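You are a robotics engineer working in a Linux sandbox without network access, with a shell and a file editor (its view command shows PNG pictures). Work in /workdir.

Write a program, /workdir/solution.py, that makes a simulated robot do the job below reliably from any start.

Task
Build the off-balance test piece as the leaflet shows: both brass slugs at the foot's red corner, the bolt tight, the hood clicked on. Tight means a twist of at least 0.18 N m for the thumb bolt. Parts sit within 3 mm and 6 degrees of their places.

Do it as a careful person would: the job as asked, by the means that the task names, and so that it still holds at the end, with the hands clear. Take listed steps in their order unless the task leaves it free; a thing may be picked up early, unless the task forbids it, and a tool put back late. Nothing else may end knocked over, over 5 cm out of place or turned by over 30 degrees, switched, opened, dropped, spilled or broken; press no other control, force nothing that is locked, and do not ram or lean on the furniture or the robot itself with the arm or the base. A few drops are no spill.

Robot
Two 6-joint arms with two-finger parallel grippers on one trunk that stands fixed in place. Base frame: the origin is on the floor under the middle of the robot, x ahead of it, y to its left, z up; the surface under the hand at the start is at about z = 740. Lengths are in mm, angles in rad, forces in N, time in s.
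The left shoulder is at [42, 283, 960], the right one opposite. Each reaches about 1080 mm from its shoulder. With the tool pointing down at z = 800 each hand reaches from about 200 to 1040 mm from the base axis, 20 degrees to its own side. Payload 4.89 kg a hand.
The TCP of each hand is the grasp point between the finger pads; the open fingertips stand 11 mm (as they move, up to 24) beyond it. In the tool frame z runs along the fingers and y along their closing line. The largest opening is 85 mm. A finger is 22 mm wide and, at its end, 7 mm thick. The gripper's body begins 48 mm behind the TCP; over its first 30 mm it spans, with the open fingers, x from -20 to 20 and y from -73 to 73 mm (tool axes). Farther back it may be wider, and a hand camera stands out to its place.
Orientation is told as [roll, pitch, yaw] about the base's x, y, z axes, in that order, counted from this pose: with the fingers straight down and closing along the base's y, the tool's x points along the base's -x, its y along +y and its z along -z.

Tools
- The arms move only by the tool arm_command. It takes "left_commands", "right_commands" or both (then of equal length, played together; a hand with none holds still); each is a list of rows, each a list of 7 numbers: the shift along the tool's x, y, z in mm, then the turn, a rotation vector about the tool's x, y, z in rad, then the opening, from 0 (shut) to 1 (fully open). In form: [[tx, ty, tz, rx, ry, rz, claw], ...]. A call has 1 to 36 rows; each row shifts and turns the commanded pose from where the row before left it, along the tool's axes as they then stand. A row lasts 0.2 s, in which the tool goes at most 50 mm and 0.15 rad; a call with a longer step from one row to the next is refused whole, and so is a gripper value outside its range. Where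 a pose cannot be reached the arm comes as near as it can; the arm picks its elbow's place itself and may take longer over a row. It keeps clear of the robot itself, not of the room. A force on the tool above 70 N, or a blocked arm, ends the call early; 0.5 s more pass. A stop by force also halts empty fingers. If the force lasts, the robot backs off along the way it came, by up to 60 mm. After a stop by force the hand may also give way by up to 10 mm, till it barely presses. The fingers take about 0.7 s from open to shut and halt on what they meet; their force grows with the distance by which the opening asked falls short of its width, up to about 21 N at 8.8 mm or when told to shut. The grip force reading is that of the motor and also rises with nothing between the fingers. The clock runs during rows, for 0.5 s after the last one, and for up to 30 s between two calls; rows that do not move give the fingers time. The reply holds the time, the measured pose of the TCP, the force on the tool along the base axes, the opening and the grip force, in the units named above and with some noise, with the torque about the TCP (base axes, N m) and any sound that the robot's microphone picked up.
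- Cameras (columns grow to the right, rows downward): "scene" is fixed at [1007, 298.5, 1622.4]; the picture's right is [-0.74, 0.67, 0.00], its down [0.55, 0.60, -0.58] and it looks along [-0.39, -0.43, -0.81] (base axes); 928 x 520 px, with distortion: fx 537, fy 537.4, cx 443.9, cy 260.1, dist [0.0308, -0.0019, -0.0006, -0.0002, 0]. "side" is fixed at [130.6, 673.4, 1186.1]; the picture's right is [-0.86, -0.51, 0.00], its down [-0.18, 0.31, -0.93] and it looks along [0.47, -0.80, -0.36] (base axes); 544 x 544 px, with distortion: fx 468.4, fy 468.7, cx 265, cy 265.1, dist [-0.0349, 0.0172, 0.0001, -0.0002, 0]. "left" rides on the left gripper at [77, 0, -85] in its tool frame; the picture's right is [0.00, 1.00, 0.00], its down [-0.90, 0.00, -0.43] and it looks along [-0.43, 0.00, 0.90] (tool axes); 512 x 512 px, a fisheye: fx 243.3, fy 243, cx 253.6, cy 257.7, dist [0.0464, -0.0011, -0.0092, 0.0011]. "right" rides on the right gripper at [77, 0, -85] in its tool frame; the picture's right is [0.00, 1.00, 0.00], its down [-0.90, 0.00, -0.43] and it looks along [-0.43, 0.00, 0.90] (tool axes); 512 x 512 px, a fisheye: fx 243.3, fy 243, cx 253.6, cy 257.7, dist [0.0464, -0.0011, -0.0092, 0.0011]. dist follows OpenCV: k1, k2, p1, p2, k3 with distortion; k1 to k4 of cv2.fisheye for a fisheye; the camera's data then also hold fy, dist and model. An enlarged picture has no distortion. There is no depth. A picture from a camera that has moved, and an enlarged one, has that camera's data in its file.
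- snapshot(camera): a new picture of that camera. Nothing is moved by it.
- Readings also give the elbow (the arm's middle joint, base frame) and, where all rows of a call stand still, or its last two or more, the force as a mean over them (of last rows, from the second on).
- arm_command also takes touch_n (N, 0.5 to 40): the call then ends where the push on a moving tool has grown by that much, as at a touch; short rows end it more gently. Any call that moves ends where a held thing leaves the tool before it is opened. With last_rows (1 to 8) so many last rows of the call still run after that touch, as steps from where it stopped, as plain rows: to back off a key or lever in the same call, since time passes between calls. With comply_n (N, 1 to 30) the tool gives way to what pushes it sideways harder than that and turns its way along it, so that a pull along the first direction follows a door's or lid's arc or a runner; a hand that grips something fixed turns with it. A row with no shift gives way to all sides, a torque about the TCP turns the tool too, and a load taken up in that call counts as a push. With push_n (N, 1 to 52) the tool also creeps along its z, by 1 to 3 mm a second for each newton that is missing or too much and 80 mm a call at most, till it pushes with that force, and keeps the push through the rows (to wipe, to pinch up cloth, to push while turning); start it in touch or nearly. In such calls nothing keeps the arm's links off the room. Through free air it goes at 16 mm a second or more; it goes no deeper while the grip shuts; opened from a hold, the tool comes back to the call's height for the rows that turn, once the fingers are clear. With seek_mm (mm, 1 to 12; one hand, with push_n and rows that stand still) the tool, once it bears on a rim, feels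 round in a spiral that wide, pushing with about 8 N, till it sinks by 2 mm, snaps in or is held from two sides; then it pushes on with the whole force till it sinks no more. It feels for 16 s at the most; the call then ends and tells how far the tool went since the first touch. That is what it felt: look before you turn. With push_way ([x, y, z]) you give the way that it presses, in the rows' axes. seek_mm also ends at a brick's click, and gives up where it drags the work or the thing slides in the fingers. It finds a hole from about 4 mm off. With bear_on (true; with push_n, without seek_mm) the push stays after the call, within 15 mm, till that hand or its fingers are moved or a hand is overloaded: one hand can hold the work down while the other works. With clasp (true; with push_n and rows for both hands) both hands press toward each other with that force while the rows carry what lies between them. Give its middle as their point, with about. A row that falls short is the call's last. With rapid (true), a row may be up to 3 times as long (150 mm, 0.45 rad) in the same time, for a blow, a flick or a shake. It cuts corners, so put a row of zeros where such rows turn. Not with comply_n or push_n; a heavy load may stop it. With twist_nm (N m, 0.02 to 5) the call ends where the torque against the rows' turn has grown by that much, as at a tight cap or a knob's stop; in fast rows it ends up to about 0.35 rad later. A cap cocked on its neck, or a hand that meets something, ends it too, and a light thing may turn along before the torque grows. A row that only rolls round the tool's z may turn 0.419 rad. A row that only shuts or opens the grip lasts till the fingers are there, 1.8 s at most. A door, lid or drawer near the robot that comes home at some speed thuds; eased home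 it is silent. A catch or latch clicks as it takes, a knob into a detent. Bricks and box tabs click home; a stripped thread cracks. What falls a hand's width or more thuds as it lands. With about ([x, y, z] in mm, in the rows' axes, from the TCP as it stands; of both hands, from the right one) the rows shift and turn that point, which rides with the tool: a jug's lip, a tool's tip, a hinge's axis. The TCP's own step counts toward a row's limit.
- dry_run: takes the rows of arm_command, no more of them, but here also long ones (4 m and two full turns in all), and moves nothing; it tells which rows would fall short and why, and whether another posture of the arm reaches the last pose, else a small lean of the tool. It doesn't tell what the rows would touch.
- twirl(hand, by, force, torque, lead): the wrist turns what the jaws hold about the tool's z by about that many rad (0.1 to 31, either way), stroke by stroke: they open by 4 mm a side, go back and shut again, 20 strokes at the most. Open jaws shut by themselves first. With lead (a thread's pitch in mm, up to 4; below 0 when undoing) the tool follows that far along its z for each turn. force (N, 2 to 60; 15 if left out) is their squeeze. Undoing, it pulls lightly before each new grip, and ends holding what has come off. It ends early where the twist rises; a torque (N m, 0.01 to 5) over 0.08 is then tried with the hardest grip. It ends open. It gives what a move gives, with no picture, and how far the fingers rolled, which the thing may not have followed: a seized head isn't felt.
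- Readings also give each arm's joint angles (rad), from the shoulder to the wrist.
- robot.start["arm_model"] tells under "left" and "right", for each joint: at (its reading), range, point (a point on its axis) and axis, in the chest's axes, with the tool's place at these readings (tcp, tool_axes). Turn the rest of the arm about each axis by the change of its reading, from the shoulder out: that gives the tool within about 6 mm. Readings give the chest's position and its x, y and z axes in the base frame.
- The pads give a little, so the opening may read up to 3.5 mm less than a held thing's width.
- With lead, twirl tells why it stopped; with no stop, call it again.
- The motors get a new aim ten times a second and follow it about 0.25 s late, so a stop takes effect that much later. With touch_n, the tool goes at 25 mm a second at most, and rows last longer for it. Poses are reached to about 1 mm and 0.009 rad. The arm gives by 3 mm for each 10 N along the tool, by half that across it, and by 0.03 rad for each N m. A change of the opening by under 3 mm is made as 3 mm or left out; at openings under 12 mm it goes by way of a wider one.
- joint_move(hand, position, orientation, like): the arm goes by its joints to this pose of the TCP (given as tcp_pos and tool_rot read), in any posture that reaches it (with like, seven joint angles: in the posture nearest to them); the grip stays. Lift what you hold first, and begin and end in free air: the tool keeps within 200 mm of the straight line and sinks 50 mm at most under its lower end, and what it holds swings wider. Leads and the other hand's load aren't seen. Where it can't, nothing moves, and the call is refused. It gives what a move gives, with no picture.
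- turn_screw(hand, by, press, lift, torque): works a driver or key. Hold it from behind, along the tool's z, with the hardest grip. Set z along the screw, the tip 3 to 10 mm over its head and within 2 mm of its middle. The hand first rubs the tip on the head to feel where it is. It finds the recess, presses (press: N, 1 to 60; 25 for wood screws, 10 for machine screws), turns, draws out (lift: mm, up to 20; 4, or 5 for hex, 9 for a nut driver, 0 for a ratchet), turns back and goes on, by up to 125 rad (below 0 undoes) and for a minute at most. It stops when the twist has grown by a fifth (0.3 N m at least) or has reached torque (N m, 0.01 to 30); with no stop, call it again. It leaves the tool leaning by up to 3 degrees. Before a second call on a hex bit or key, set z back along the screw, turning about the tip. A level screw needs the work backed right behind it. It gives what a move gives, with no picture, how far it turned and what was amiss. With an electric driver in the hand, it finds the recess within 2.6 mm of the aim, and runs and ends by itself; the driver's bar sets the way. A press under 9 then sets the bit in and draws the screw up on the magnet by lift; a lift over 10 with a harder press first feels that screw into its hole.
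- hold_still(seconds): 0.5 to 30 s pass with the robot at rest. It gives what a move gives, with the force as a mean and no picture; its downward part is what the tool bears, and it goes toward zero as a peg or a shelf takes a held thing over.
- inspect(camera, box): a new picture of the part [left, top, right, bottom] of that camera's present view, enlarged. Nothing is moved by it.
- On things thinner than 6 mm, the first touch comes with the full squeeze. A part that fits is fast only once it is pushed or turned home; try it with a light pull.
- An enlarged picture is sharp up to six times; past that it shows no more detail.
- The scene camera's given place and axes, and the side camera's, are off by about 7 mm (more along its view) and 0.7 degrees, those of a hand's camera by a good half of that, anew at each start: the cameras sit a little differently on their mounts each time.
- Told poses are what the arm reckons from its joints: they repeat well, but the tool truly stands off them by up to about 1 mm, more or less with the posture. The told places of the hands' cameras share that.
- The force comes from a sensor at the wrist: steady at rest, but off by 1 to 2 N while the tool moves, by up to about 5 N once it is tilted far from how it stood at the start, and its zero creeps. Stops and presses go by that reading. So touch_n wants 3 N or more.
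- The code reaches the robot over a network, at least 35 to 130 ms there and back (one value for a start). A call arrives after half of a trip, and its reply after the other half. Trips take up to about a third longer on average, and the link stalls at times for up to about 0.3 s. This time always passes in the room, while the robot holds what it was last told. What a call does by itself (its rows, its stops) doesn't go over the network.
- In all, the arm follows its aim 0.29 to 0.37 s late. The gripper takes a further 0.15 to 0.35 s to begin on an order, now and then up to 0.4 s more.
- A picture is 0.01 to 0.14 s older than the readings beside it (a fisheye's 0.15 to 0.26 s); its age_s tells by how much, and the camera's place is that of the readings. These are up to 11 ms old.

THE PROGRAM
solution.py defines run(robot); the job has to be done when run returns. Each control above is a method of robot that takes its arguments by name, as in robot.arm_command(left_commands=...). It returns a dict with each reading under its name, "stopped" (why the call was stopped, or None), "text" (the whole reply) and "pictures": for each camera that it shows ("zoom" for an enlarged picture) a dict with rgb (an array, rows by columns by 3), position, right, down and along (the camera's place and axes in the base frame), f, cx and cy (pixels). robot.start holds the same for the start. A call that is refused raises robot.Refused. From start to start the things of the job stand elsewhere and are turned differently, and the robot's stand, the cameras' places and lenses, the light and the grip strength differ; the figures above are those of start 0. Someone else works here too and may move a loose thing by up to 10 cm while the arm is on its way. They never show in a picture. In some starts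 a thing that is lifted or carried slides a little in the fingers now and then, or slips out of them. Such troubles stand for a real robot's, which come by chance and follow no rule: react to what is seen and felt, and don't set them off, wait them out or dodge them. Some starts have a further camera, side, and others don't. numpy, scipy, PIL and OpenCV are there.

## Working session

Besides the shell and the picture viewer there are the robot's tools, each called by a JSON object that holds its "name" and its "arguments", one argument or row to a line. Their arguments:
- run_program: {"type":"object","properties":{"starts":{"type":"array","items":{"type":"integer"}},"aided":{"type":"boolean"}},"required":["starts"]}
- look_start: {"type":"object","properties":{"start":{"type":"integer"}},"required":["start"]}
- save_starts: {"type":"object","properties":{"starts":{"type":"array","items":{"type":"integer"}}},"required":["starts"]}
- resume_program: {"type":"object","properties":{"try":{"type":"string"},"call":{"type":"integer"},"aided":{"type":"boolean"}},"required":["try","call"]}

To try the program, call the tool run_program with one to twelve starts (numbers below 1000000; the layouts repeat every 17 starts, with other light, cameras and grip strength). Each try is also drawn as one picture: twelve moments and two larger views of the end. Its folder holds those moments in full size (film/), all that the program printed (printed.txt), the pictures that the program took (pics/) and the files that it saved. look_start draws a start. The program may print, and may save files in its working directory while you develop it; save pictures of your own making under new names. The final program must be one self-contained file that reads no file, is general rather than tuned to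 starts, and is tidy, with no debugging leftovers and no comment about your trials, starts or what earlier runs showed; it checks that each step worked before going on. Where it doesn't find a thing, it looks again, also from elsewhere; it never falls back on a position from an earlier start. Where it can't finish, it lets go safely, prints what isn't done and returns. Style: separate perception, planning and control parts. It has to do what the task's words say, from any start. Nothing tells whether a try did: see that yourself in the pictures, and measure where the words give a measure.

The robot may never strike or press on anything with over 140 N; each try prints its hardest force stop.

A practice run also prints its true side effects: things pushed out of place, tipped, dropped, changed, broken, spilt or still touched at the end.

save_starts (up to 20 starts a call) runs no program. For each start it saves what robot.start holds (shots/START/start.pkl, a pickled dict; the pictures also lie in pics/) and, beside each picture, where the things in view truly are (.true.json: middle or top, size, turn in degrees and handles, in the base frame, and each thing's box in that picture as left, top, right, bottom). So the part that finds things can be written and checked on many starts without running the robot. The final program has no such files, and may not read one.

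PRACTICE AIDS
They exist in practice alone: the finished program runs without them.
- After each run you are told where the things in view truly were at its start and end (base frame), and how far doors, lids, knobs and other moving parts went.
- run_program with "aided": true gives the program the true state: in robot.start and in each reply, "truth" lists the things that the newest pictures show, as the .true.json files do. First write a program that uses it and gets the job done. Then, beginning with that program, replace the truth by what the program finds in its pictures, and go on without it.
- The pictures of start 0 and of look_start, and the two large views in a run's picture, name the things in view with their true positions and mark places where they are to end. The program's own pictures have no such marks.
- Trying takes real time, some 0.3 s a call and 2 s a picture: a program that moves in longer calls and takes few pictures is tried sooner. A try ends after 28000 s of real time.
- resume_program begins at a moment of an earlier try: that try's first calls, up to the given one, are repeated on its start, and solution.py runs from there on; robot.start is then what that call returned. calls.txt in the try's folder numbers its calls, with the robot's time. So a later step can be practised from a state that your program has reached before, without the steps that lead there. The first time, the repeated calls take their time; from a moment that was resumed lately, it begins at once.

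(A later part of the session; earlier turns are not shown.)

```bash
cd /workdir && cat src/00_head.py src/10_geometry.py src/20_models.py
```

```text
"""Builds the off-balance test piece.

Perception  fits edge models of the parts to the hand cameras' pictures and keeps a map of the bench.
Planning    chooses hand, grasp and path from that map, with a regrasp on the table where one is needed.
Control     moves the arms, feels the parts home and tightens the bolt.
The job     takes the leaflet's steps in their order and checks each one before the next.

Lengths are in mm and angles in rad. Poses are 4 x 4 matrices in the base frame.
"""
from contextlib import suppress
from dataclasses import dataclass, field, replace
from functools import lru_cache

import cv2
import numpy as np
from numpy.linalg import inv, norm
from scipy.ndimage import maximum_filter1d
from scipy.spatial import ConvexHull
from scipy.spatial.transform import Rotation


# ======================================================================================================================
# Geometry
# ======================================================================================================================

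DEG = np.pi / 180
TABLE = 740.0


def pose(at=(0, 0, 0), turn=(0, 0, 0)):
    """A pose from a place and a rotation vector."""
    result = np.eye(4)
    result[:3, :3] = cv2.Rodrigues(np.array(turn, float))[0]
    result[:3, 3] = at
    return result


def shift(x=0.0, y=0.0, z=0.0):
    return pose((x, y, z))


def spin(angle):
    return pose(turn=(0, 0, angle))


def lean(angle):
    return pose(turn=(0, angle, 0))


def moved_to(frame, at):
    result = frame.copy()
    result[:3, 3] = at
    return result


def apply(frame, points):
    return np.asarray(points, float) @ frame[:3, :3].T + frame[:3, 3]


def turn_of(frame):
    return Rotation.from_matrix(frame[:3, :3]).as_rotvec()


def tilt_of(tools):
    """How far tools lean from pointing straight down."""
    return np.arccos(np.clip(-tools[..., 2, 2], -1, 1))


def wrap(angle):
    return (angle + np.pi) % (2 * np.pi) - np.pi


def circle(radius, count, start=0.0):
    angles = start + np.arange(count) * 2 * np.pi / count
    return radius * np.c_[np.cos(angles), np.sin(angles)]


def grid(*axes):
    return np.stack(np.meshgrid(*axes, indexing='ij'), -1).reshape(-1, len(axes))


@dataclass(eq=False)
class Solid:
    """A convex body, given by its corners and by its faces as rows of outward normal and offset."""
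    corners: np.ndarray
    faces: np.ndarray

    @classmethod
    def around(cls, corners):
        corners = np.array(corners, float)
        return cls(corners, np.unique(ConvexHull(corners).equations.round(6), axis=0))

    def placed(self, frame):
        return Solid(apply(frame, self.corners), self.faces @ inv(frame))

    def distance(self, points):
        """How far points lie outside; never more than they truly do."""
        return (points @ self.faces[:, :3].T + self.faces[:, 3]).max(-1)

    def hides(self, eye, points, rind=1.2):
        """Whether the sight lines from the eye to the points pass through more than the body's rind."""
        near = self.faces[:, :3] @ eye + self.faces[:, 3] + rind
        far = points @ self.faces[:, :3].T + self.faces[:, 3] + rind
        crossing = near / np.where(near == far, 1e-9, near - far)
        enter = np.where(near > 0, np.where(far < 0, crossing, 2), 0).max(1)
        leave = np.where((near <= 0) & (far > 0), crossing, 1).min(1)
        return enter < leave


def box(xs, ys, zs):
    return Solid.around(grid(xs, ys, zs))


def prism(sides, apothem, bottom, top):
    ring = circle(apothem / np.cos(np.pi / sides), sides)
    return Solid.around([(x, y, z) for x, y in ring for z in (bottom, top)])


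# ======================================================================================================================
# Models of the parts and of the hand
# ======================================================================================================================

SEEN, EDGE, GREY, PALE, WHITE, DARK, RED, ORANGE, WOOD, GOLD, YELLOW, GREEN, BLUE = (1 << bit for bit in range(13))
UP, DOWN = (0, 0, 1), (0, 0, -1)
FOOT_LEVEL = TABLE + 6
POCKETS = circle(15.3, 3)
RACK_HOLES = grid((-25, 25), (-50, 0, 50))
ARROW = ((0, 28), (6, 19.1), (2.2, 19.1), (2.2, 10), (-2.2, 10), (-2.2, 19.1), (-6, 19.1))
HOOD_MARKER = ('......', '......', '.####.', '..###.', '..#.#.', '......')


def line(start, end, normal_a, normal_b, pitch=3.5):
    """Edge samples as rows of point, tangent and the normals of the two faces that meet there."""
    start, run = np.array(start, float), np.subtract(end, start)
    count = max(1, round(norm(run) / pitch))
    return [np.r_[start + run * (k + 0.5) / count, run / norm(run), normal_a, normal_b] for k in range(count)]


def lathe(outline, hexagonal=False, at=(0, 0)):
    """The outer edges of an outline (radius, z), walked with the material on its left, swept round the z axis."""
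    outline = np.array(outline, float)
    runs = np.diff(outline, axis=0)
    normals = np.c_[runs[:, 1], -runs[:, 0]] / norm(runs, axis=1)[:, None]

    def around(radius, z, angle):
        return np.array([radius * np.cos(angle), radius * np.sin(angle), z])

    def corner(index, angle):
        return around(outline[index, 0] / np.cos(30 * DEG), outline[index, 1], angle)

    rows = []
    for i in range(1, len(outline) - 1):
        if normals[i - 1] @ runs[i] > 1e-6:
            continue
        for a in np.arange(0, 360, 60 if hexagonal else 360 / max(12, round(2.5 * outline[i, 0]))) * DEG:
            if hexagonal:
                faces = around(*normals[i - 1], a + 30 * DEG), around(*normals[i], a + 30 * DEG)
                rows += line(corner(i, a), corner(i, a + 60 * DEG), *faces)
            else:
                faces = around(*normals[i - 1], a), around(*normals[i], a)
                rows.append(np.r_[around(*outline[i], a) + (*at, 0), around(1, 0, a + 90 * DEG), *faces])
    for i in np.flatnonzero(runs[:, 1] > 2.5) if hexagonal else ():
        for a in np.arange(0, 360, 60) * DEG:
            rows += line(corner(i, a), corner(i + 1, a), around(1, 0, a - 30 * DEG), around(1, 0, a + 30 * DEG))
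    return rows


def block(radius, bottom, top, chamfer=1.0):
    """The outline of a block with chamfered rims."""
    side = [(radius, bottom + chamfer), (radius, top - chamfer)]
    if chamfer:
        side = [(radius - chamfer, bottom)] + side + [(radius - chamfer, top)]
    return [(0, bottom)] + side + [(0, top)]


def flanks(radius, bottom, top):
    """The two side lines of a cylinder that is seen from its x side."""
    return [row for y in (-radius, radius) for row in line((0, y, bottom), (0, y, top), (1, 0, 0), (1, 0, 0), 2)]


def streaks(radius, bottom, top):
    """Lines along a cylinder that is seen from its x side."""
    return [row for c, s in circle(1, 9)[[-1, 0, 1]]
            for row in line((radius * c, radius * s, bottom), (radius * c, radius * s, top), (c, s, 0), (c, s, 0), 4)]


def holes(places, radius, z, face=1):
    """Countersunk holes in a face that looks up (1) or down (-1)."""
    outline = [(radius + 2, z), (radius + 1, z), (radius, z - face), (radius, z - 2 * face)]
    return [row for at in places for row in lathe(outline[::face], at=at)]


def drawn(corners, normal):
    """A polygon on a face."""
    return [row for a, b in zip(corners, corners[1:] + corners[:1]) for row in line(a, b, normal, normal)]


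def oblong(half_x, half_y, z):
    return drawn([(half_x, half_y, z), (-half_x, half_y, z), (-half_x, -half_y, z), (half_x, -half_y, z)], UP)


def hex_drawn(apothem, corners):
    """A polygon on all six sides, with corners at places (across, z) of each."""
    return [row for c, s in circle(1, 6, 30 * DEG) for row in drawn(
        [(apothem * c - across * s, apothem * s + across * c, z) for across, z in corners], (c, s, 0))]


def spots(places, z, colour, normal=UP):
    """Colour samples as rows of point, normal and the colours allowed there."""
    return [(x, y, z, *normal, colour) for x, y in places]


def hex_spots(apothem, places, colour):
    """Colour samples on all six sides, at places (across, z) of each."""
    return [(apothem * c - across * s, apothem * s + across * c, z, c, s, 0, colour)
            for c, s in circle(1, 6, 30 * DEG) for across, z in places]


def round_spots(radius, heights, colour, angles=(-0.6, 0, 0.6)):
    return [(radius * np.cos(a), radius * np.sin(a), z, np.cos(a), np.sin(a), 0, colour)
            for a in angles for z in heights]


def end_spots(places, height, colour):
    return spots(places, height, colour) + spots(places, 0, colour, DOWN)


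@dataclass(eq=False)
class Shape:
    """A kind of thing. Its frame has the origin in the middle of its underside and a corner along x."""
    name: str
    edges: np.ndarray
    skin: np.ndarray
    solids: list
    folds: int                  # how often it looks the same in one turn about z; 0 if it is round
    clue: tuple                 # (z, colour, mm): this colour shows within that distance of the axis at z
    marks: np.ndarray = ()      # colour samples that tell its ends and corners apart
    sheen: np.ndarray = ()      # lines that the streaks of light on bare metal follow
    sockets: tuple = ()         # (x, y, z of the floor) of the holes that a slug can stand in
    tilts: tuple = (0,)         # the tilts, in degrees, in which it usually rests
    odd_tilts: tuple = ()       # those in which it may rest after a fall
    holds: tuple = ()           # (z, width) of the places where the pads can take it, the best first
    reversible: bool = False
    count: int = 1

    def __post_init__(self):
        shuffle = np.random.default_rng(0).permutation
        self.edges, self.skin = shuffle(np.float32(self.edges)), shuffle(np.float32(self.skin))
        self.marks, self.sheen = np.float32(self.marks).reshape(-1, 7), np.float32(self.sheen).reshape(-1, 12)
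        self.corners = np.vstack([solid.corners for solid in self.solids])
        self.height = self.corners[:, 2].max()
        self.middle = np.array([0, 0, self.height / 2])
        self.flip = shift(z=self.height) @ lean(np.pi)
        self.size = norm(self.corners - self.middle, axis=1).max()


def slug(name, colour, end_colour, clue, **more):
    return Shape(
        name, lathe(block(7, 0, 32)) + flanks(7, 1, 31),
        round_spots(7, (6, 13, 20, 27), colour) + end_spots(circle(3.5, 5), 32, end_colour),
        [prism(12, 7, 0, 32)], 0, (16, *clue), tilts=(0, 90), odd_tilts=(75, 55, 35), holds=[(23.5, 14)],
        reversible=True, count=2, **more)


def hex_part(name, apothem, height, held_at, edges, skin, folds, clue, **more):
    more.setdefault('solids', [prism(6, apothem, 0, height)])
    return Shape(name, edges, skin, folds=folds, clue=clue, odd_tilts=(180, 90, 15, 165),
                 holds=[(held_at, 2 * apothem)], **more)


RIM = np.vstack([circle(19, 3, 60 * DEG), circle(21, 6, 30 * DEG), circle(24, 3, 60 * DEG)])
BORE = [(0, 0)]

BRASS = slug('brass slug', GOLD, GOLD | YELLOW, (GOLD, 4))
ALUMINIUM = slug('aluminium slug', GREY | WOOD | DARK, GREY, (EDGE, 8), sheen=streaks(7, 8, 24))
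PLASTIC = slug('green slug', GREEN, GREEN, (GREEN, 4))
FOOT = Shape(
    'foot',
    lathe([(28, 8)] + block(28, 0, 12, 0)[2:], True) + lathe([(25.1, 12)] + block(25.1, 0, 32)[3:], True)
    + holes(POCKETS, 7.3, 32) + holes(BORE, 3.35, 32),
    spots(RIM, 32, DARK) + hex_spots(25.1, [(0, 22)], DARK),
    [prism(6, 28, 0, 12), prism(6, 25.1, 12, 32)], 1, (32, DARK, 3),
    marks=spots([(25, 0)], 32, RED) + [(28, y, z, 0.866, y / 3.4, 0, RED) for y in (-1.7, 1.7) for z in (18, 26)],
    sockets=[(x, y, 14) for x, y in POCKETS])
CARRIER = hex_part(
    'carrier', 25.1, 36.6, 20,
    lathe(block(25.1, 0, 36.6), True) + holes(POCKETS, 7.3, 36.6) + holes(BORE, 3.35, 36.6)
    + holes(POCKETS, 7.3, 0, -1) + holes(BORE, 3.35, 0, -1) + hex_drawn(25.4, ARROW),
    end_spots(RIM, 36.6, BLUE) + hex_spots(25.1, grid((-10, 10), (9, 27)), BLUE), 3, (18, BLUE, 8),
    marks=hex_spots(25.4, grid((-3.6, 3.6), (20.8,)), PALE) + hex_spots(25.4, grid((-3.8, 3.8), (15.8,)), BLUE),
    sockets=[(x, y, 18.6) for x, y in POCKETS])
KEEPER = hex_part(
    'keeper', 25.1, 18.75, 9,
    lathe(block(25.1, 0, 18.75), True) + holes(POCKETS, 4, 18.75) + holes(BORE, 3.35, 18.75)
    + holes(POCKETS, 7.3, 0, -1) + holes(BORE, 3.35, 0, -1),
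    end_spots(RIM, 18.75, WHITE) + hex_spots(25.1, [(0, 9)], WHITE), 3, (9, WHITE, 12))
SLEEVE = hex_part(
    'sleeve', 28, 82.6, 62,
    lathe([(25.4, 1), (25.4, 0)] + block(28, 0, 82.6, 0.6)[1:-1] + [(25.4, 82.6), (25.4, 81.6)], True),
    end_spots(circle(26.6, 6, 30 * DEG), 82.6, YELLOW) + hex_spots(28, grid((-8, 8), (15, 41, 68)), YELLOW),
    6, (41, YELLOW, 28), reversible=True)
END_PLATE = hex_part(
    'end plate', 28, 20.8, 11.5,
    lathe(block(25.1, 0, 20.8)[:3] + block(28, 6.2, 14.2, 0)[:-1] + block(25.1, 0, 20.8)[3:], True)
    + holes(BORE, 3.35, 20.8) + holes(BORE, 3.35, 0, -1) + lathe([(12, 20.8), (11, 20.8), (10, 20.8)]),
    end_spots(RIM, 20.8, DARK) + hex_spots(28, [(0, 10)], DARK), 6, (10, DARK, 14),
    marks=spots(circle(8, 6), 20.8, GOLD | YELLOW | WOOD) + spots(circle(8, 6), 0, DARK, DOWN),
    solids=[prism(6, 25.1, 0, 20.8), prism(6, 28, 6.2, 14.2)])
HOOD = hex_part(
    'hood', 28, 27, 13.5,
    lathe([(25.4, 1), (25.4, 0), (28, 0)] + block(28, 0, 27)[3:], True) + oblong(13.3, 13.3, 27),
    spots(circle(23, 12), 27, WHITE) + spots(circle(10, 4), 0, PALE, DOWN) + hex_spots(28, [(0, 13)], WHITE),
    1, (13, WHITE, 14),
    marks=[(4.43 * (column - 2.5), 4.43 * (2.5 - row), 27, *UP, PALE if HOOD_MARKER[row][column] == '#' else DARK)
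           for row in range(1, 5) for column in range(1, 5)])
BOLT_TIP = lathe([(2, 0), (3, 1.2), (3, 2)])
BOLT = Shape(
    'bolt',
    BOLT_TIP + flanks(3, 1, 83) + lathe(block(7, 83, 88, 0)[:3]) + flanks(7, 83, 88)
    + lathe(block(13, 88, 98, 0)) + flanks(13, 88, 98),
    round_spots(13, (91, 95), ORANGE) + spots(circle(7, 6), 98, ORANGE),
    [prism(8, 3, 0, 83), prism(12, 7, 83, 88), prism(16, 13, 88, 98)], 0, (93, ORANGE, 3),
    marks=round_spots(13, (91, 95), ORANGE, (-1.15, -1, 1, 1.15)),
    tilts=(83.5,), odd_tilts=(0, 180, 70, 55, 98, 112), holds=[(92.5, 26), (55, 6), (30, 6)])
HELD_BOLT = replace(BOLT, edges=list(BOLT.edges) + 9 * BOLT_TIP)      # in the hand, its tip is what counts most
NEST = Shape(
    'nest', oblong(57.25, 47.5, 6) + lathe([(40, 6)] + block(40, 0, 14, 0)[2:]),
    spots(grid((-48, 48), (-20, 20)), 6, GREY), [box((-57.3, 57.3), (-47.5, 47.5), (0, 6)), prism(16, 40, 6, 14)],
    2, (38, DARK, 3))
RACK = Shape(
    'rack', oblong(45, 75, 12) + [row for at in RACK_HOLES for row in lathe([(9, 12), (7.8, 12), (7, 12)], at=at)],
    spots(grid((-40, -10, 10, 40), (-68, -25, 25, 68)), 12, WOOD), [box((-45, 45), (-75, 75), (0, 12))],
    2, (12, WOOD, 3), sockets=[(x, y, 5) for x, y in RACK_HOLES])
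STAND = Shape(
    'bolt stand', oblong(18, 32, 4) + lathe([(11, 4)] + block(11, 0, 45)[3:]) + holes(BORE, 3.4, 45),
    spots(circle(7.5, 6), 45, GREY), [box((-18, 18), (-32, 32), (0, 4)), prism(12, 11, 4, 45)], 2, (45, DARK, 3),
    marks=spots(BORE, 45, DARK))

SLUGS = (BRASS, PLASTIC, ALUMINIUM)
PARTS = (SLEEVE, CARRIER, HOOD, KEEPER, END_PLATE, BOLT) + SLUGS

POINTING_DOWN = lean(np.pi)
FULLY_OPEN = 85.0
CAMERA = shift(77, 0, -85) @ lean(-25.63 * DEG) @ spin(90 * DEG)


def finger_length(opening):
    """How far the fingertips stand beyond the TCP."""
    return np.interp(opening, (0, 14, 26, 50, 56, 70, 85), (23.6, 24.2, 23.8, 20.9, 19.6, 16, 10.5))


@lru_cache(maxsize=None)
def finger_boxes(opening):
    """Extents (x, y, z) of the pads, fingers and knuckles, in the tool's frame."""
    tip, inner = finger_length(opening), opening / 2
    one = [((-11, 11), (inner, inner + 8), (tip - 18, tip)),
           ((-11, 11), (inner, inner + 15), (tip - 42, tip - 18)),
           ((-20, 20), (inner + 2, inner + 32), (-48, tip - 42))]
    return one + [(xs, (-outer, -inner), zs) for xs, (inner, outer), zs in one]


def finger_solids(opening):
    return [box(*extents) for extents in finger_boxes(round(opening))]


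@lru_cache(maxsize=None)
def hand_points(opening):
    """Points that fill the fingers, the gripper's body, the camera and the wrist, in the tool's frame."""
    body = [((-20, 20), (-73, 73), (-78, -48)), ((40, 110), (-30, 30), (-135, -72))]
    points = [[(x, y, z) for x, y in circle(45, 18) for z in range(-80, -240, -16)]]
    for xs, ys, zs in finger_boxes(opening) + body:
        pitch = 4 if zs[1] > 8 else 12
        points.append(grid(*[np.linspace(low, high, 2 + int((high - low) / pitch)) for low, high in (xs, ys, zs)]))
    return np.float32(np.vstack(points))
```

```bash
cd /workdir && sed -n 1,320p src/30_perception.py
```

```text
# ======================================================================================================================
# Perception
# ======================================================================================================================

RESTING = (20, 20, 0.05, 0.001, 0.001, 0.3)     # how far a fit may go along and about the axes of its frame
SEATED = (3, 3, 5, 0.05, 0.05, 0.3)
UNSURE = (10, 10, 5, 0.2, 0.2, 0.3)
CLOSE = (1.5, 1, 0.6, 0.4, 0.25, 0.25)          # how far from a good guess edges are looked for, round by round
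FINE = 256                                      # steps to a grey level in blurred pictures


@dataclass
class Mount:
    """What a hand's readings have to be corrected by: the camera's seat, and the arm's offset over the table."""
    seat: np.ndarray = field(default_factory=pose)
    offset: np.ndarray = field(default_factory=lambda: np.zeros(3))


def colour_map(image, scale):
    """The colours that each pixel may count as, judged against the table round it. The scale is in pixels per mm."""
    small = cv2.resize(image, (64, 64), interpolation=cv2.INTER_AREA)
    tinge, brightness = np.ptp(small, axis=2) / (small.max(2) + 1), small.mean(2)
    plain = (tinge <= max(0.25, np.percentile(tinge, 20))) & (brightness > 0.5 * np.percentile(brightness, 70))
    grey = np.median(small[plain] if plain.any() else small.reshape(-1, 3), axis=0) + 1
    light = np.uint8(np.where(plain, 100 * (small / grey).mean(2), 100).clip(40, 250))
    light = cv2.medianBlur(np.pad(light, 32, 'reflect'), min(63, int(9 * scale) * 2 + 1))[32:-32, 32:-32]
    hue, tint, value = cv2.split(cv2.cvtColor(image / grey, cv2.COLOR_RGB2HSV))
    value = value / cv2.resize(np.float32(light) / 100, value.shape[::-1])

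    def hued(low, high, least):
        return ((hue - low) % 360 < high - low) & (tint > least) & (tint * value > 0.08)

    tests = {SEEN: True, GREY: (tint < 0.22) & (value > 0.5), PALE: (tint < 0.4) & (value > 0.62),
             WHITE: (tint < 0.3) & (value > 1.1), DARK: (value < 0.68) & (tint * value < 0.14),
             RED: hued(-15, 11, 0.35), ORANGE: hued(9, 27, 0.55), WOOD: hued(22, 46, 0.2) & (tint < 0.6),
             GOLD: hued(28, 52, 0.55), YELLOW: hued(46, 66, np.where(value > 1.7, 0.15, 0.45)),
             GREEN: hued(90, 165, 0.2), BLUE: hued(195, 240, 0.3)}
    return sum(colour * passed for colour, passed in tests.items()).astype(np.uint16)


def edge_map(image, scale):
    """Near each crisp edge, a vector of length up to 1 with twice the angle of the edge's normal."""
    shrink = min(1.0, 1.4 / scale)
    small = cv2.GaussianBlur(cv2.resize(image, None, fx=shrink, fy=shrink, interpolation=cv2.INTER_AREA), (0, 0), 0.7)
    dx, dy = (cv2.Sobel(small, -1, *order, scale=1 / 8) for order in ((1, 0), (0, 1)))
    xx, yy, xy = (dx * dx).mean(2), (dy * dy).mean(2), (dx * dy).mean(2)
    steep, angle = np.sqrt(xx + yy), np.arctan2(2 * xy, xx - yy)
    rows, columns = np.float32(np.indices(steep.shape))

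    def beside(step):
        return [cv2.remap(steep, columns + k * np.cos(angle / 2), rows + k * np.sin(angle / 2), cv2.INTER_LINEAR)
                for k in (-step, step)]

    crisp = np.maximum(steep - np.mean(beside(2.5), axis=0), 0) ** 2 * (steep >= np.max(beside(1), axis=0))
    strength = crisp / (crisp + 1.2)
    vectors = cv2.GaussianBlur(np.dstack([np.cos(angle), np.sin(angle)]) * strength[..., None], (0, 0), 1.2) * 3.2
    return cv2.split(cv2.resize(vectors / np.maximum(norm(vectors, axis=2, keepdims=True), 1), image.shape[1::-1]))


def grain_map(image, scale):
    """Like the edge map, but for any shading, however soft."""
    soft = cv2.GaussianBlur(image, (0, 0), 0.8 * scale)
    dx, dy = (cv2.Sobel(soft, -1, *order, scale=scale / 8) for order in ((1, 0), (0, 1)))
    xx, yy, xy = (cv2.GaussianBlur(product.mean(2), (0, 0), scale) for product in (dx * dx, dy * dy, dx * dy))
    return (xx - yy) / (xx + yy + 1.5), 2 * xy / (xx + yy + 1.5)


class View:
    """An enlarged picture of a hand's camera. Its subject is about `depth` away."""

    def __init__(self, picture, mount, opening, depth):
        axes = np.array([picture['right'], picture['down'], picture['along']]).T
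        self.told = pose(picture['position'], Rotation.from_matrix(axes).as_rotvec())
        self.mount, self.focal = mount, float(picture['f'])
        self.centre = np.float32([picture['cx'], picture['cy']])
        self.fingers = [solid.placed(self.told @ inv(CAMERA)) for solid in finger_solids(opening)]
        image, self.scale = np.float32(picture['rgb']), self.focal / depth
        self.sharp, self.soft = (np.uint16(cv2.GaussianBlur(image, (0, 0), blur) * FINE)
                                 for blur in (0.9, max(0.9, 0.4 * self.scale)))
        self.slopes, self.grain = edge_map(image, self.scale), grain_map(image, self.scale)
        self.colours = colour_map(cv2.GaussianBlur(image, (0, 0), 0.5 * self.scale), self.scale)
        self.colours[np.hypot(*self.slopes) > 0.6] |= EDGE
        self.colours[[0, -1]] = self.colours[:, [0, -1]] = 0
        self.mask_fingers()

    def mask_fingers(self):
        self.colours[self.outline([solid.placed(shift(*self.mount.offset)) for solid in self.fingers], 3)] = 0

    @property
    def frame(self):
        return shift(*self.mount.offset) @ self.told @ self.mount.seat

    @property
    def eye(self):
        return self.frame[:3, 3]

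    def project(self, points):
        """The columns and rows at which points are seen."""
        into = inv(self.frame)
        x, y, z = np.float32(into[:3, :3] @ points.T + into[:3, 3:])
        return self.focal * np.array([x, y]) / np.maximum(z, 1) + self.centre[:, None]

    def pixel(self, columns, rows):
        """Flat indices of the nearest pixels; what is out of the picture falls on its border, which is not SEEN."""
        height, width = self.colours.shape
        return (np.clip(rows + 0.5, 0, height - 1).astype(np.int32) * width
                + np.clip(columns + 0.5, 0, width - 1).astype(np.int32))

    def shows(self, points):
        return self.colours.take(self.pixel(*self.project(points))) > 0

    def outline(self, solids, margin):
        """The pixels that solids cover, with a margin."""
        mask = np.zeros(self.colours.shape, np.uint8)
        for solid in solids:
            corners = np.int32(self.project(solid.corners).T.clip(-9000, 9000).copy())
            cv2.fillConvexPoly(mask, cv2.convexHull(corners), 1)
        return cv2.dilate(mask, np.ones((2 * margin + 1,) * 2)) > 0

    def bare_table(self):
        """The pixels of the largest stretch of plain grey."""
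        plain = (self.colours & GREY > 0) & (cv2.dilate(self.colours & EDGE, np.ones((3, 3))) == 0)
        _, labels, stats, _ = cv2.connectedComponentsWithStats(np.uint8(plain), None, 4)
        return labels == 1 + stats[1:, cv2.CC_STAT_AREA].argmax() if len(stats) > 1 else labels > 0

    def in_camera(self, shape, poses):
        """Poses in the camera's frame, round shapes spun with their x to the eye, and the eye in their frames."""
        local = np.float32(inv(self.frame) @ poses)
        eyes = -np.einsum('nji,nj->ni', local[:, :3, :3], local[:, :3, 3])
        if shape.folds == 0:
            off_axis = np.hypot(eyes[:, :1], eyes[:, 1:2]) + 1e-6
            cos, sin = (eyes[:, :2] / off_axis).T[..., None]
            x, y = local[:, :, 0], local[:, :, 1]
            local[:, :, 0], local[:, :, 1] = cos * x + sin * y, cos * y - sin * x
            eyes[:, :1], eyes[:, 1] = off_axis, 0
        return local, eyes

    def unhidden(self, shape, local, points, others):
        """Which points of a shape, posed in the camera's frame, are hidden neither by it nor by others."""
        placed = self.frame @ local
        points, eye = apply(placed, points), self.eye
        solids = [solid.placed(placed) for solid in shape.solids] + self.fingers + list(others)
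        return ~np.any([solid.hides(eye, points) for solid in solids], axis=0)

    def rate(self, shape, poses, samples=None, others=None):
        """For each pose: how well its edges, sheen, skin and marks agree with the picture, and how much each tells."""
        local, eyes = self.in_camera(shape, poses)
        axes = np.ascontiguousarray(local[:, :3].transpose(1, 2, 0))

        def look_up(rows, normals, least):
            x, y, z = rows[:, :3] @ axes[:, :3] + axes[:, 3:]
            z = np.maximum(z, 1)
            x, y = x / z, y / z
            index = self.pixel(self.focal * x + self.centre[0], self.focal * y + self.centre[1])
            colours = self.colours.take(index)
            front = np.any([n @ eyes.T - (n * rows[:, :3]).sum(1)[:, None] > least * z for n in normals], axis=0)
            shown = front & (colours > 0)
            if others is not None:
                shown &= self.unhidden(shape, local[0], rows[:, :3], others)[:, None]
            return x, y, index, colours, front, shown

        verdicts = []
        for rows, least, (cos, sin) in ((shape.edges[:samples], 0, self.slopes), (shape.sheen, 0.35, self.grain)):
            x, y, index, _, front, shown = look_up(rows, (rows[:, 6:9], rows[:, 9:]), least)
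            tx, ty, tz = rows[:, 3:6] @ axes[:, :3]
            tx, ty = tx - x * tz, ty - y * tz
            length = np.sqrt(tx * tx + ty * ty) + 1e-6
            along = ((ty * ty - tx * tx) * cos.take(index) - 2 * tx * ty * sin.take(index)) / length
            verdicts.append(((along * shown).sum(0), (length * shown).sum(0), (length * front).sum(0)))
        for rows, least in ((shape.skin[:samples and samples // 2], 0.25), (shape.marks[:samples and 0], 0.12)):
            *_, colours, front, shown = look_up(rows, (rows[:, 3:6],), least)
            wanted = np.uint16(rows[:, 6:])
            if (wanted == WHITE).any():     # white only looks white where the light falls on it from above
                wanted = np.where((wanted == WHITE) & (rows[:, 3:6] @ poses[:, 2, :3].T < 0.7), PALE, wanted)
            verdicts.append((((colours & wanted > 0) & shown).sum(0), shown.sum(0), front.sum(0)))
        hits, shown, front = np.float32(verdicts).transpose(1, 0, 2)
        return hits / (shown + 1e-6), (shown / (front + 1e-6)) ** 2

    def visible_edges(self, shape, placed, others):
        """Points and tangents of the edges that the camera sees, in its frame."""
        (local,), (eye,) = self.in_camera(shape, placed[None])
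        edges = shape.edges
        sight = eye - edges[:, :3]
        front = np.maximum((edges[:, 6:9] * sight).sum(1), (edges[:, 9:] * sight).sum(1)) > 0.02 * norm(eye)
        edges = edges[front & self.unhidden(shape, local, edges[:, :3], others)]
        return apply(local, edges[:, :3]), edges[:, 3:6] @ local[:3, :3].T

    def match(self, shape, placed, others, reach):
        """Visible edge points in the camera's frame, the image normals there, how many pixels along these the nearest
        clear edges lie (within about `reach` mm), and the width of that search in pixels."""
        points, tangents = self.visible_edges(shape, placed, others)
        flat = points[:, :2] / points[:, 2:]
        pixels, runs = self.focal * flat + self.centre, tangents[:, :2] - flat * tangents[:, 2:]
        inside = (pixels > 4) & (pixels < np.array(self.colours.shape[::-1]) - 5)
        keep = inside.all(1) & (norm(runs, axis=1) > 0.25)
        if keep.sum() < 8:
            return None
        points, pixels, runs = points[keep], pixels[keep], runs[keep] / norm(runs[keep], axis=1)[:, None]
        normals = np.c_[-runs[:, 1], runs[:, 0]]
        scale = self.focal / np.median(points[:, 2])
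        window = max(1.2, reach * scale)
        image, step = (self.soft, max(0.5, scale / 4)) if reach > 1 else (self.sharp, 0.5)
        offsets = step * np.arange(-int(2 * window / step) - 3, int(2 * window / step) + 4)
        across = pixels[:, None] + offsets[:, None] * normals[:, None]
        profiles = np.mean([cv2.remap(image, np.float32(across + k * scale * runs[:, None]), None, cv2.INTER_LINEAR,
                                      borderMode=cv2.BORDER_REPLICATE) for k in (-0.4, -0.2, 0, 0.2, 0.4)], axis=0)
        steep = norm(profiles[:, 2:] - profiles[:, :-2], axis=2) / FINE
        before, here, after = steep[:, :-2], steep[:, 1:-1], steep[:, 2:]
        appeal = np.sqrt(here) * np.exp(-0.5 * (offsets[2:-2] / window) ** 2)
        appeal[(here <= before) | (here < after) | (here < 1.5)] = 0
        found = np.flatnonzero(appeal.max(1) > 0)
        peak = appeal[found].argmax(1)
        before, here, after = before[found, peak], here[found, peak], after[found, peak]
        misses = offsets[2:-2][peak] + 0.5 * step * (before - after) / (before - 2 * here + after)
        return points[found], normals[found], misses, window

    def leverage(self, points, normals, frame):
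        """How far points (in the camera's frame) move along image normals as they shift and turn in a frame."""
        pull = np.c_[normals, -(normals * points[:, :2]).sum(1) / points[:, 2]] * self.focal / points[:, 2:]
        into = inv(frame) @ self.frame
        pull = pull @ into[:3, :3].T
        return np.c_[pull, np.cross(apply(into, points), pull)]


def best(found):
    """The pair of rating and pose with the highest rating."""
    return max(found, key=lambda pair: pair[0])


def rate(shape, poses, views, samples=None, others=None):
    """How well each pose agrees with all the pictures that show it, in outline, skin and marks, each from 0 to 1."""
    sums, weights = np.zeros((2, 4, len(poses)))
    middles = poses[:, :3, :3] @ shape.middle + poses[:, :3, 3]
    for view in views:
        shown = np.flatnonzero(view.shows(middles))
        for start in range(0, len(shown), 1500):
            some = shown[start:start + 1500]
            verdicts, trust = view.rate(shape, poses[some], samples, others)
            sums[:, some] += verdicts * trust
            weights[:, some] += trust
    standing = abs(poses[:, 2, 2]) > 0.9
    sums[1, standing] = weights[1, standing] = 0      # the light from above leaves no streaks on upright sides
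    doubt = np.array([[0.05 * min(len(views), 6)], [0.2], [0.05], [0.05]])
    edges, sheen, skin, marks = (sums + doubt * [[0], [0.8], [0.5], [1]]) / (weights + doubt)
    return np.array([edges * np.maximum(3 * sheen - 1.4, 0), skin, marks])


def score(shape, poses, views, samples=None, others=None):
    edges, skin, marks = rate(shape, poses, views, samples, others)
    return edges * skin * (0.5 + 0.5 * marks)


def close_score(shape, placed, views, others):
    """The score for pictures from close by, where edges tell much and the hand's shadow spoils the colours."""
    edges, skin, marks = rate(shape, placed[None], views, others=others)[:, 0]
    return edges * min(1.0, 2.5 * skin) * (0.5 + 0.5 * marks)


def solve(rows, misses, windows, gone, leeway):
    """A robust least-squares step, held back by the leeway of each unknown, of which `gone` is already used."""
    stiffness = np.diag(1 / np.square(leeway))
    step = np.zeros(len(leeway))
    for _ in range(4):
        weights = 1 / (1 + (2.5 * (misses - rows @ step) / windows) ** 2) / (3 + windows) ** 2
        weighted = rows.T * weights
        step = np.linalg.solve(weighted @ rows + stiffness, weighted @ misses - stiffness @ gone)
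    return step


def fit(shape, guess, views, others=(), leeway=RESTING, frame=None, reaches=(2.5, 1.5, 1, 0.6, 0.4, 0.25)):
    """The pose near a guess whose edges lie best on those in the pictures."""
    frame = pose(apply(guess, shape.middle)) if frame is None else frame
    views = [view for view in views if view.shows(apply(guess, shape.corners)).any()]
    placed, gone = guess, np.zeros(6)
    for reach in reaches:
        rows = [np.zeros((0, 8))]
        for view in views:
            if found := view.match(shape, placed, others, reach):
                points, normals, misses, window = found
                rows.append(np.c_[view.leverage(points, normals, frame), misses, np.full(len(misses), window)])
        rows = np.vstack(rows)
        step = solve(rows[:, :6], rows[:, 6], rows[:, 7], gone, leeway)
        placed, gone = frame @ pose(step[:3], step[3:]) @ inv(frame) @ placed, gone + step
    return placed


class Relief:
    """Heights on a grid over the bench."""
    CORNER, CELL, SHAPE = np.array([100.0, -900.0]), 2.0, (600, 900)

    def __init__(self, heights=TABLE):
        self.heights = np.zeros(self.SHAPE, np.float32) + np.float32(heights)

    @classmethod
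    def places(cls, mask):
        return np.argwhere(mask) * cls.CELL + cls.CORNER

    def add(self, things, with_sockets=False):
        for thing in things:
            for solid in thing.solids:
                cover = cv2.fillConvexPoly(np.zeros(self.SHAPE, np.uint8), cv2.convexHull(self.cells(solid.corners)), 1)
                np.maximum(self.heights, solid.corners[:, 2].max(), out=self.heights, where=cover > 0)
            for socket in thing.shape.sockets if with_sockets else ():
                floor = apply(thing.pose, socket)
                cv2.circle(self.heights, self.cells(floor).tolist(), 5, floor[2], -1)
        return self

    def cells(self, points):
        """(column, row) of the cells under points."""
        cells = (points[..., 1::-1] - self.CORNER[::-1]) / self.CELL
        return np.int32(cells.round().clip(0, np.array(self.SHAPE[::-1]) - 1))

    def under(self, points):
        cells = self.cells(points)
        return self.heights[cells[..., 1], cells[..., 0]]

    def grown(self, margin):
        rounds = 1 + int(margin / 16)
        disc = cv2.getStructuringElement(cv2.MORPH_ELLIPSE, (2 * round(margin / self.CELL / rounds) + 1,) * 2)
```

```bash
cd /workdir && sed -n 320,620p src/30_perception.py
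```

```text
        disc = cv2.getStructuringElement(cv2.MORPH_ELLIPSE, (2 * round(margin / self.CELL / rounds) + 1,) * 2)
        return Relief(cv2.dilate(self.heights, disc, iterations=rounds))

    def settle(self, shape, turn, places):
        """Poses of a shape, turned as given, that rests on this relief with its clue over each of the places."""
        offset = turn[:3, 2] * shape.clue[0]
        corners = apply(turn, shape.corners) - (*offset[:2], 0)
        corners = corners[corners[:, 2] < corners[:, 2].min() + (12 if turn[2, 2] ** 2 < 0.999 else 1)]
        poses = np.tile(turn, (len(places), 1, 1))
        poses[:, :2, 3] = places - offset[:2]
        poses[:, 2, 3] = (self.under(places[:, None] + 0.9 * corners[:, :2]) - corners[:, 2]).max(1)
        return poses


def patch(middle, radius, pitch=2.0):
    offsets = grid(*[np.arange(-(radius // pitch), radius // pitch + 1) * pitch] * 2)
    return offsets[norm(offsets, axis=1) <= radius] + middle[:2]


def attitudes(shape, tilt):
    """The ways that a shape with this tilt can be turned, close enough together for the edge map."""
    level, lying = tilt in (0, 180), tilt == 90
    arm = norm(apply(lean(tilt * DEG), shape.corners - (0, 0, shape.clue[0]))[:, :2], axis=1).max()
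    if level:
        span = 0 if shape.folds == 0 else 180 if shape.folds == 2 else 60
    else:
        span = 180 if lying and shape.reversible else 360
    headings = np.linspace(0, span * DEG, max(1, round(span * DEG * arm / 4)), endpoint=False)
    spins = (0,) if level or shape.folds == 0 else (30,) if lying else (0, 30)
    return [spin(heading) @ lean(tilt * DEG) @ spin(angle * DEG) for heading in headings for angle in spins]


def clued(shape, points, views):
    """Which points have the shape's telltale colour close by, in most of the pictures that show them."""
    _, colour, within = shape.clue
    votes = np.zeros(len(points))
    for view in views:
        verdicts = np.where(cv2.distanceTransform(np.uint8(view.colours & colour == 0), cv2.DIST_L2, 3)
                            <= within * view.scale, 1.1, -1.0) * (view.colours > 0)
        votes += verdicts.take(view.pixel(*view.project(points)))
    return votes > 0


def shortlist(shape, batches, views, count, apart=8):
    """The few poses, some way apart, that agree best with the pictures."""
    poses, ratings = np.zeros((0, 4, 4)), np.zeros(0)
    for batch in batches:
        poses, ratings = np.concatenate([poses, batch]), np.r_[ratings, score(shape, batch, views, 28)]
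        keep = np.argsort(-ratings)[:3000]
        poses, ratings = poses[keep], ratings[keep]
    poses, chosen = poses[np.argsort(-score(shape, poses, views, 110))[:300]], []
    while len(poses) and len(chosen) < count:
        chosen.append(poses[0])
        poses = poses[norm((poses - poses[0])[:, :3] @ np.r_[shape.middle, 1], axis=1) > apart]
    return chosen


def refine(shape, guess, views, others):
    """A guess fitted to the pictures, with its corners and ends told apart, and its score.

    It keeps its height and tilt, unless several pictures show that it leans on something."""
    def judge(placed):
        return score(shape, placed[None], views, others=others)[0]

    placed = fit(shape, guess, views, others)
    if shape.folds in (1, 3, 6):
        kept, flipped = (max((end @ spin(k * 60 * DEG) for k in range(6 // shape.folds)), key=judge)
                         for end in (placed, placed @ shape.flip))
        wrong_end = 180 in shape.odd_tilts and judge(flipped) > 1.05 * judge(kept)
        placed = fit(shape, flipped if wrong_end else kept, views, others)
    found = [(judge(placed), placed)]
    if len(views) > 1:
        leaning = fit(shape, placed, views, others, UNSURE)
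        rise = (apply(leaning, shape.corners) - apply(placed, shape.corners))[:, 2]
        if rise.max() > 2.5 and apply(leaning, shape.corners)[:, 2].min() > TABLE - 2:
            found.append((judge(leaning) - 0.05, leaning))
    return best(found)


def search(shape, views, places, tilts, floor, others=(), count=1):
    """The likeliest poses of a shape that rests on the floor over some of the places, as (score, pose), best first."""
    found = []
    for tilt in tilts:
        turns = attitudes(shape, tilt)
        height = turns[0][2, 2] * shape.clue[0] - apply(turns[0], shape.corners)[:, 2].min()
        likely = places[clued(shape, np.c_[places, floor.under(places) + height], views)]
        if len(likely):
            groups = np.array_split(turns, min(len(turns), 1 + len(turns) * len(likely) // 30000))
            batches = (np.concatenate([floor.settle(shape, turn, likely) for turn in group]) for group in groups)
            found += [refine(shape, guess, views, others) for guess in shortlist(shape, batches, views, count)]
    return sorted(found, key=lambda item: -item[0])


def pinpoint(shape, guess, views, others):
    """The close score and the pose of a part that the last picture shows near a guess.

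    The earlier pictures help to tell which way round it is."""
    middle, last, found = pose(apply(guess, shape.middle)), views[-1:], []
    nudges = np.array([middle @ shift(x, y) @ spin(turn / shape.size) for x, y in patch(np.zeros(2), 9, 1.5)
                       for turn in (0, -1.5, 1.5, -3, 3)]) @ inv(middle) @ guess
    for start in [fit(shape, guess, last, others, reaches=(4, 2.5))] + shortlist(shape, [nudges], last, 3, 2):
        placed = fit(shape, refine(shape, start, views, others)[1], last, others, reaches=CLOSE)
        found.append((close_score(shape, placed, last, others), placed))
    return best(found)


def spot_foot(view, places):
    """The score and the pose of the foot in its nest over one of the places, going by a single picture."""
    places = places[view.shows(np.c_[places, np.full(len(places), FOOT_LEVEL + FOOT.height)])]
    return (search(FOOT, [view], places, (0,), Relief(FOOT_LEVEL), count=2) + [(0.0, None)])[0]


def sightings_of(foot, views):
    """The views that show the foot near a pose, each with the pose that it seems to have there."""
    sightings = []
    for view in views:
        if view.shows(apply(foot, FOOT.corners)).all():
            rating, seeming = spot_foot(view, patch(foot[:3, 3], 26, 1.5))
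            if rating > 0.35:
                turns = [seeming @ spin(k * 60 * DEG) for k in range(6)]
                sightings.append((view, max(turns, key=lambda turned: turned[:3, 0] @ foot[:3, 0])))
    return sightings


def calibrate(foot, sightings):
    """Corrects the hands' mounts so that all sightings show the foot in one place, and returns that pose."""
    mounts = list({id(view.mount): view.mount for view, _ in sightings}.values())
    targets = [view.project(apply(seeming, FOOT.corners)) for view, seeming in sightings]
    leeway = np.r_[30, 30, 0.01, 1e-4, 1e-4, 0.3, np.tile([4, 4, 7, 0.012, 0.012, 0.012, 0.7, 0.7, 1.5], len(mounts))]
    gone = np.zeros(len(leeway))
    for reach in (None, None, None, 1.0, 0.6, 0.4, 0.25, 0.25):
        frame, rows = pose(foot[:3, 3]), []
        for (view, _), target in zip(sightings, targets):
            if reach:
                found = view.match(FOOT, foot, (), reach)
            else:
                corners = apply(foot, FOOT.corners)
                found = (np.tile(apply(inv(view.frame), corners), (2, 1)), np.repeat(np.eye(2), len(corners), axis=0),
                         (target - view.project(corners)).ravel(), 6 * view.scale + 20 * (not gone.any()))
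            if found:
                points, normals, misses, window = found
                row, first = np.zeros((len(misses), len(leeway))), 6 + 9 * [id(m) for m in mounts].index(id(view.mount))
                row[:, :6] = view.leverage(points, normals, frame)
                row[:, first:first + 6] = -view.leverage(points, normals, view.frame)
                row[:, first + 6:first + 9] = -row[:, :3]
                rows.append(np.c_[row, misses, np.full(len(misses), window)])
        rows = np.vstack(rows)
        step = solve(rows[:, :-2], rows[:, -2], rows[:, -1], gone, leeway)
        foot, gone = frame @ pose(step[:3], step[3:6]) @ inv(frame) @ foot, gone + step
        for mount, change in zip(mounts, step[6:].reshape(-1, 9)):
            mount.seat, mount.offset = mount.seat @ pose(change[:3], change[3:6]), mount.offset + change[6:]
    return foot


def measure_grasp(shape, tool, grasp, view):
    """The pose of a held part. It may have slid along the pads or turned about their closing line, and the bolt, whose
    head is short, may also be cocked toward one pad."""
    frame = tool @ shift(z=finger_length(grasp.width) - 6)
    held = inv(frame) @ tool @ inv(grasp.tool)
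    slides = grid(np.arange(-8, 8.1), np.arange(-8, 20.1), np.arange(-24, 24.1, 2) * DEG)
    changes = np.tile(np.eye(4), (len(slides), 1, 1))
    changes[:, [0, 2], 3] = slides[:, :2]
    changes[:, :3, :3] = Rotation.from_rotvec(slides[:, 2:] * (0, 1, 0)).as_matrix()
    shape, cocks = (HELD_BOLT, np.arange(-6, 6.1) * DEG) if shape is BOLT else (shape, (0,))
    found = []
    for cock in cocks:
        poses = frame @ changes @ pose(turn=cock * np.cross((0, 1, 0), held[:3, 2])) @ held
        edges = np.concatenate([view.rate(shape, some, 150)[0][0] for some in np.array_split(poses, 8)])
        ratings = edges - 0.06 * np.sqrt(abs(slides / (2, 10, 0.05)).sum(1) + abs(cock) / 0.05)
        found.append((ratings.max(), poses[ratings.argmax()]))
    return fit(shape, best(found)[1], [view], (), (0.8, 0.3, 1.5, 0.01, 0.03, 0.01), frame, CLOSE)


def widened(mask, margin):
    """A mask over the bench's grid, grown by a margin, or shrunk by a negative one."""
    if margin < 0:
        return ~widened(~mask, -margin)
    return cv2.distanceTransform(np.uint8(~mask), cv2.DIST_L2, 5) * Relief.CELL <= margin


@dataclass(eq=False)
class Thing:
    shape: Shape
    pose: np.ndarray
    loose: bool = True

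    @property
    def solids(self):
        return [solid.placed(self.pose) for solid in self.shape.solids]

    @property
    def middle(self):
        return apply(self.pose, self.shape.middle)

    def overlaps(self, other):
        points = apply(self.pose, 0.6 * (np.vstack([self.shape.corners, self.shape.middle]) - self.shape.middle)
                       + self.shape.middle)
        return any(solid.distance(points).min() < -2 for solid in other.solids)


class Bench:
    """What stands where: the known things, the bare table, and clutter, which is whatever else hides the table."""
    CONVINCING = 0.24

    def __init__(self):
        self.things, self.disproved = [], []
        self.bare = np.zeros(Relief.SHAPE, bool)
        self.clutter = Relief()

    def loose(self, shape):
        return [thing for thing in self.things if thing.loose and thing.shape is shape]

    def solids(self, without=None):
        return [solid for thing in self.things if thing is not without for solid in thing.solids]

    def floor(self):
        """What a loose thing can rest on."""
        return Relief().add([thing for thing in self.things if not thing.loose], with_sockets=True)

    def skyline(self, without=None):
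        return Relief(self.clutter.heights).add([thing for thing in self.things if thing is not without])

    def ceiling(self, without=None):
        """What the hands travel over. It allows for loose things that have been moved since they were seen."""
        loose = Relief().add(thing for thing in self.things if thing.loose and thing is not without)
        return Relief(np.maximum(self.skyline(without).grown(24).heights, loose.grown(100).heights) + 18)

    def missing(self, shape):
        return shape.count - sum(thing.shape is shape for thing in self.things)

    def disprove(self, thing):
        self.things.remove(thing)
        self.disproved.append(thing)

    def doubts(self, thing):
        """How often such a thing has been given up in that place."""
        return sum(old.shape is thing.shape and norm(old.middle - thing.middle) < 12 for old in self.disproved)

    def map_table(self, views):
        points = np.c_[Relief.places(np.ones(Relief.SHAPE)), np.full(self.bare.size, TABLE)]
        bare, hidden = np.zeros((2, self.bare.size), bool)
        for view in views:
            index = view.pixel(*view.project(points))
            bare |= view.bare_table().take(index)
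            hidden |= view.colours.take(index) > 0
        self.bare = bare.reshape(Relief.SHAPE) | self.bare & ~hidden.reshape(Relief.SHAPE)

    def table_top(self):
        """The bare table together with the gaps that things on it leave."""
        return widened(widened(self.bare, 85), -97)

    def map_clutter(self):
        """Takes clutter to rise steeply from its rim, as the leaflet does, and to go on behind the table."""
        area = np.zeros(Relief.SHAPE, np.uint8)
        cv2.fillConvexPoly(area, cv2.convexHull(cv2.findNonZero(np.uint8(self.bare))), 1)
        area = widened(np.maximum.accumulate(area, axis=0) > 0, -20)
        known = widened(Relief().add(self.things).heights > TABLE, 10)
        rest = area & ~known & ~widened(self.bare, 2)
        rest = widened(widened(rest, -11), 13)
        behind = np.minimum.accumulate(rest[::-1], axis=0)[::-1].cumsum(axis=0)
        inward = np.maximum(cv2.distanceTransform(np.uint8(rest), cv2.DIST_L2, 5), behind) * Relief.CELL
        self.clutter = Relief(TABLE + rest * np.minimum(20 + 2.2 * inward, 280))

    def add_missing(self, shape, views, area, tilts):
        missing = self.missing(shape)
        if missing <= 0:
            return
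        places = Relief.places(area & (Relief().add(thing for thing in self.things if thing.loose).heights == TABLE))
        if shape.size > 60:
            places = places[(places % 4 == 0).all(1)]
        found = []
        for rating, placed in search(shape, views, places, tilts, self.floor(), self.solids(), missing + 4):
            thing = Thing(shape, placed, loose=shape in PARTS)
            seen_once = sum(view.shows(thing.middle[None])[0] for view in views) < 2
            leaning = 0.15 < abs(placed[2, 2]) < 0.99
            found.append((rating - 0.1 * (self.doubts(thing) + seen_once + leaning), thing))
        for rating, thing in sorted(found, key=lambda item: -item[0]):
            rivals = [other for other in self.things if other.loose or not other.shape.sockets or shape.folds]
            if missing and rating > self.CONVINCING and not any(thing.overlaps(other) for other in rivals):
                self.things.append(thing)
                missing -= 1

    def take_stock(self, views, fallen=()):
        """Checks the loose things that the pictures show, and looks for those that are missing."""
        self.map_table(views)
        for thing in [thing for thing in self.things if thing.loose]:
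            showing = [view for view in views if view.shows(thing.middle[None])[0]]
            if showing:
                rating, thing.pose = refine(thing.shape, thing.pose, showing, self.solids(thing))
                if rating < self.CONVINCING:
                    self.things.remove(thing)
        area = self.table_top()
        for shape in (RACK, STAND):
            self.add_missing(shape, views, area, shape.tilts)
        for shape in PARTS:
            self.add_missing(shape, views, area, shape.tilts + shape.odd_tilts * (shape in fallen))
        self.map_clutter()
```

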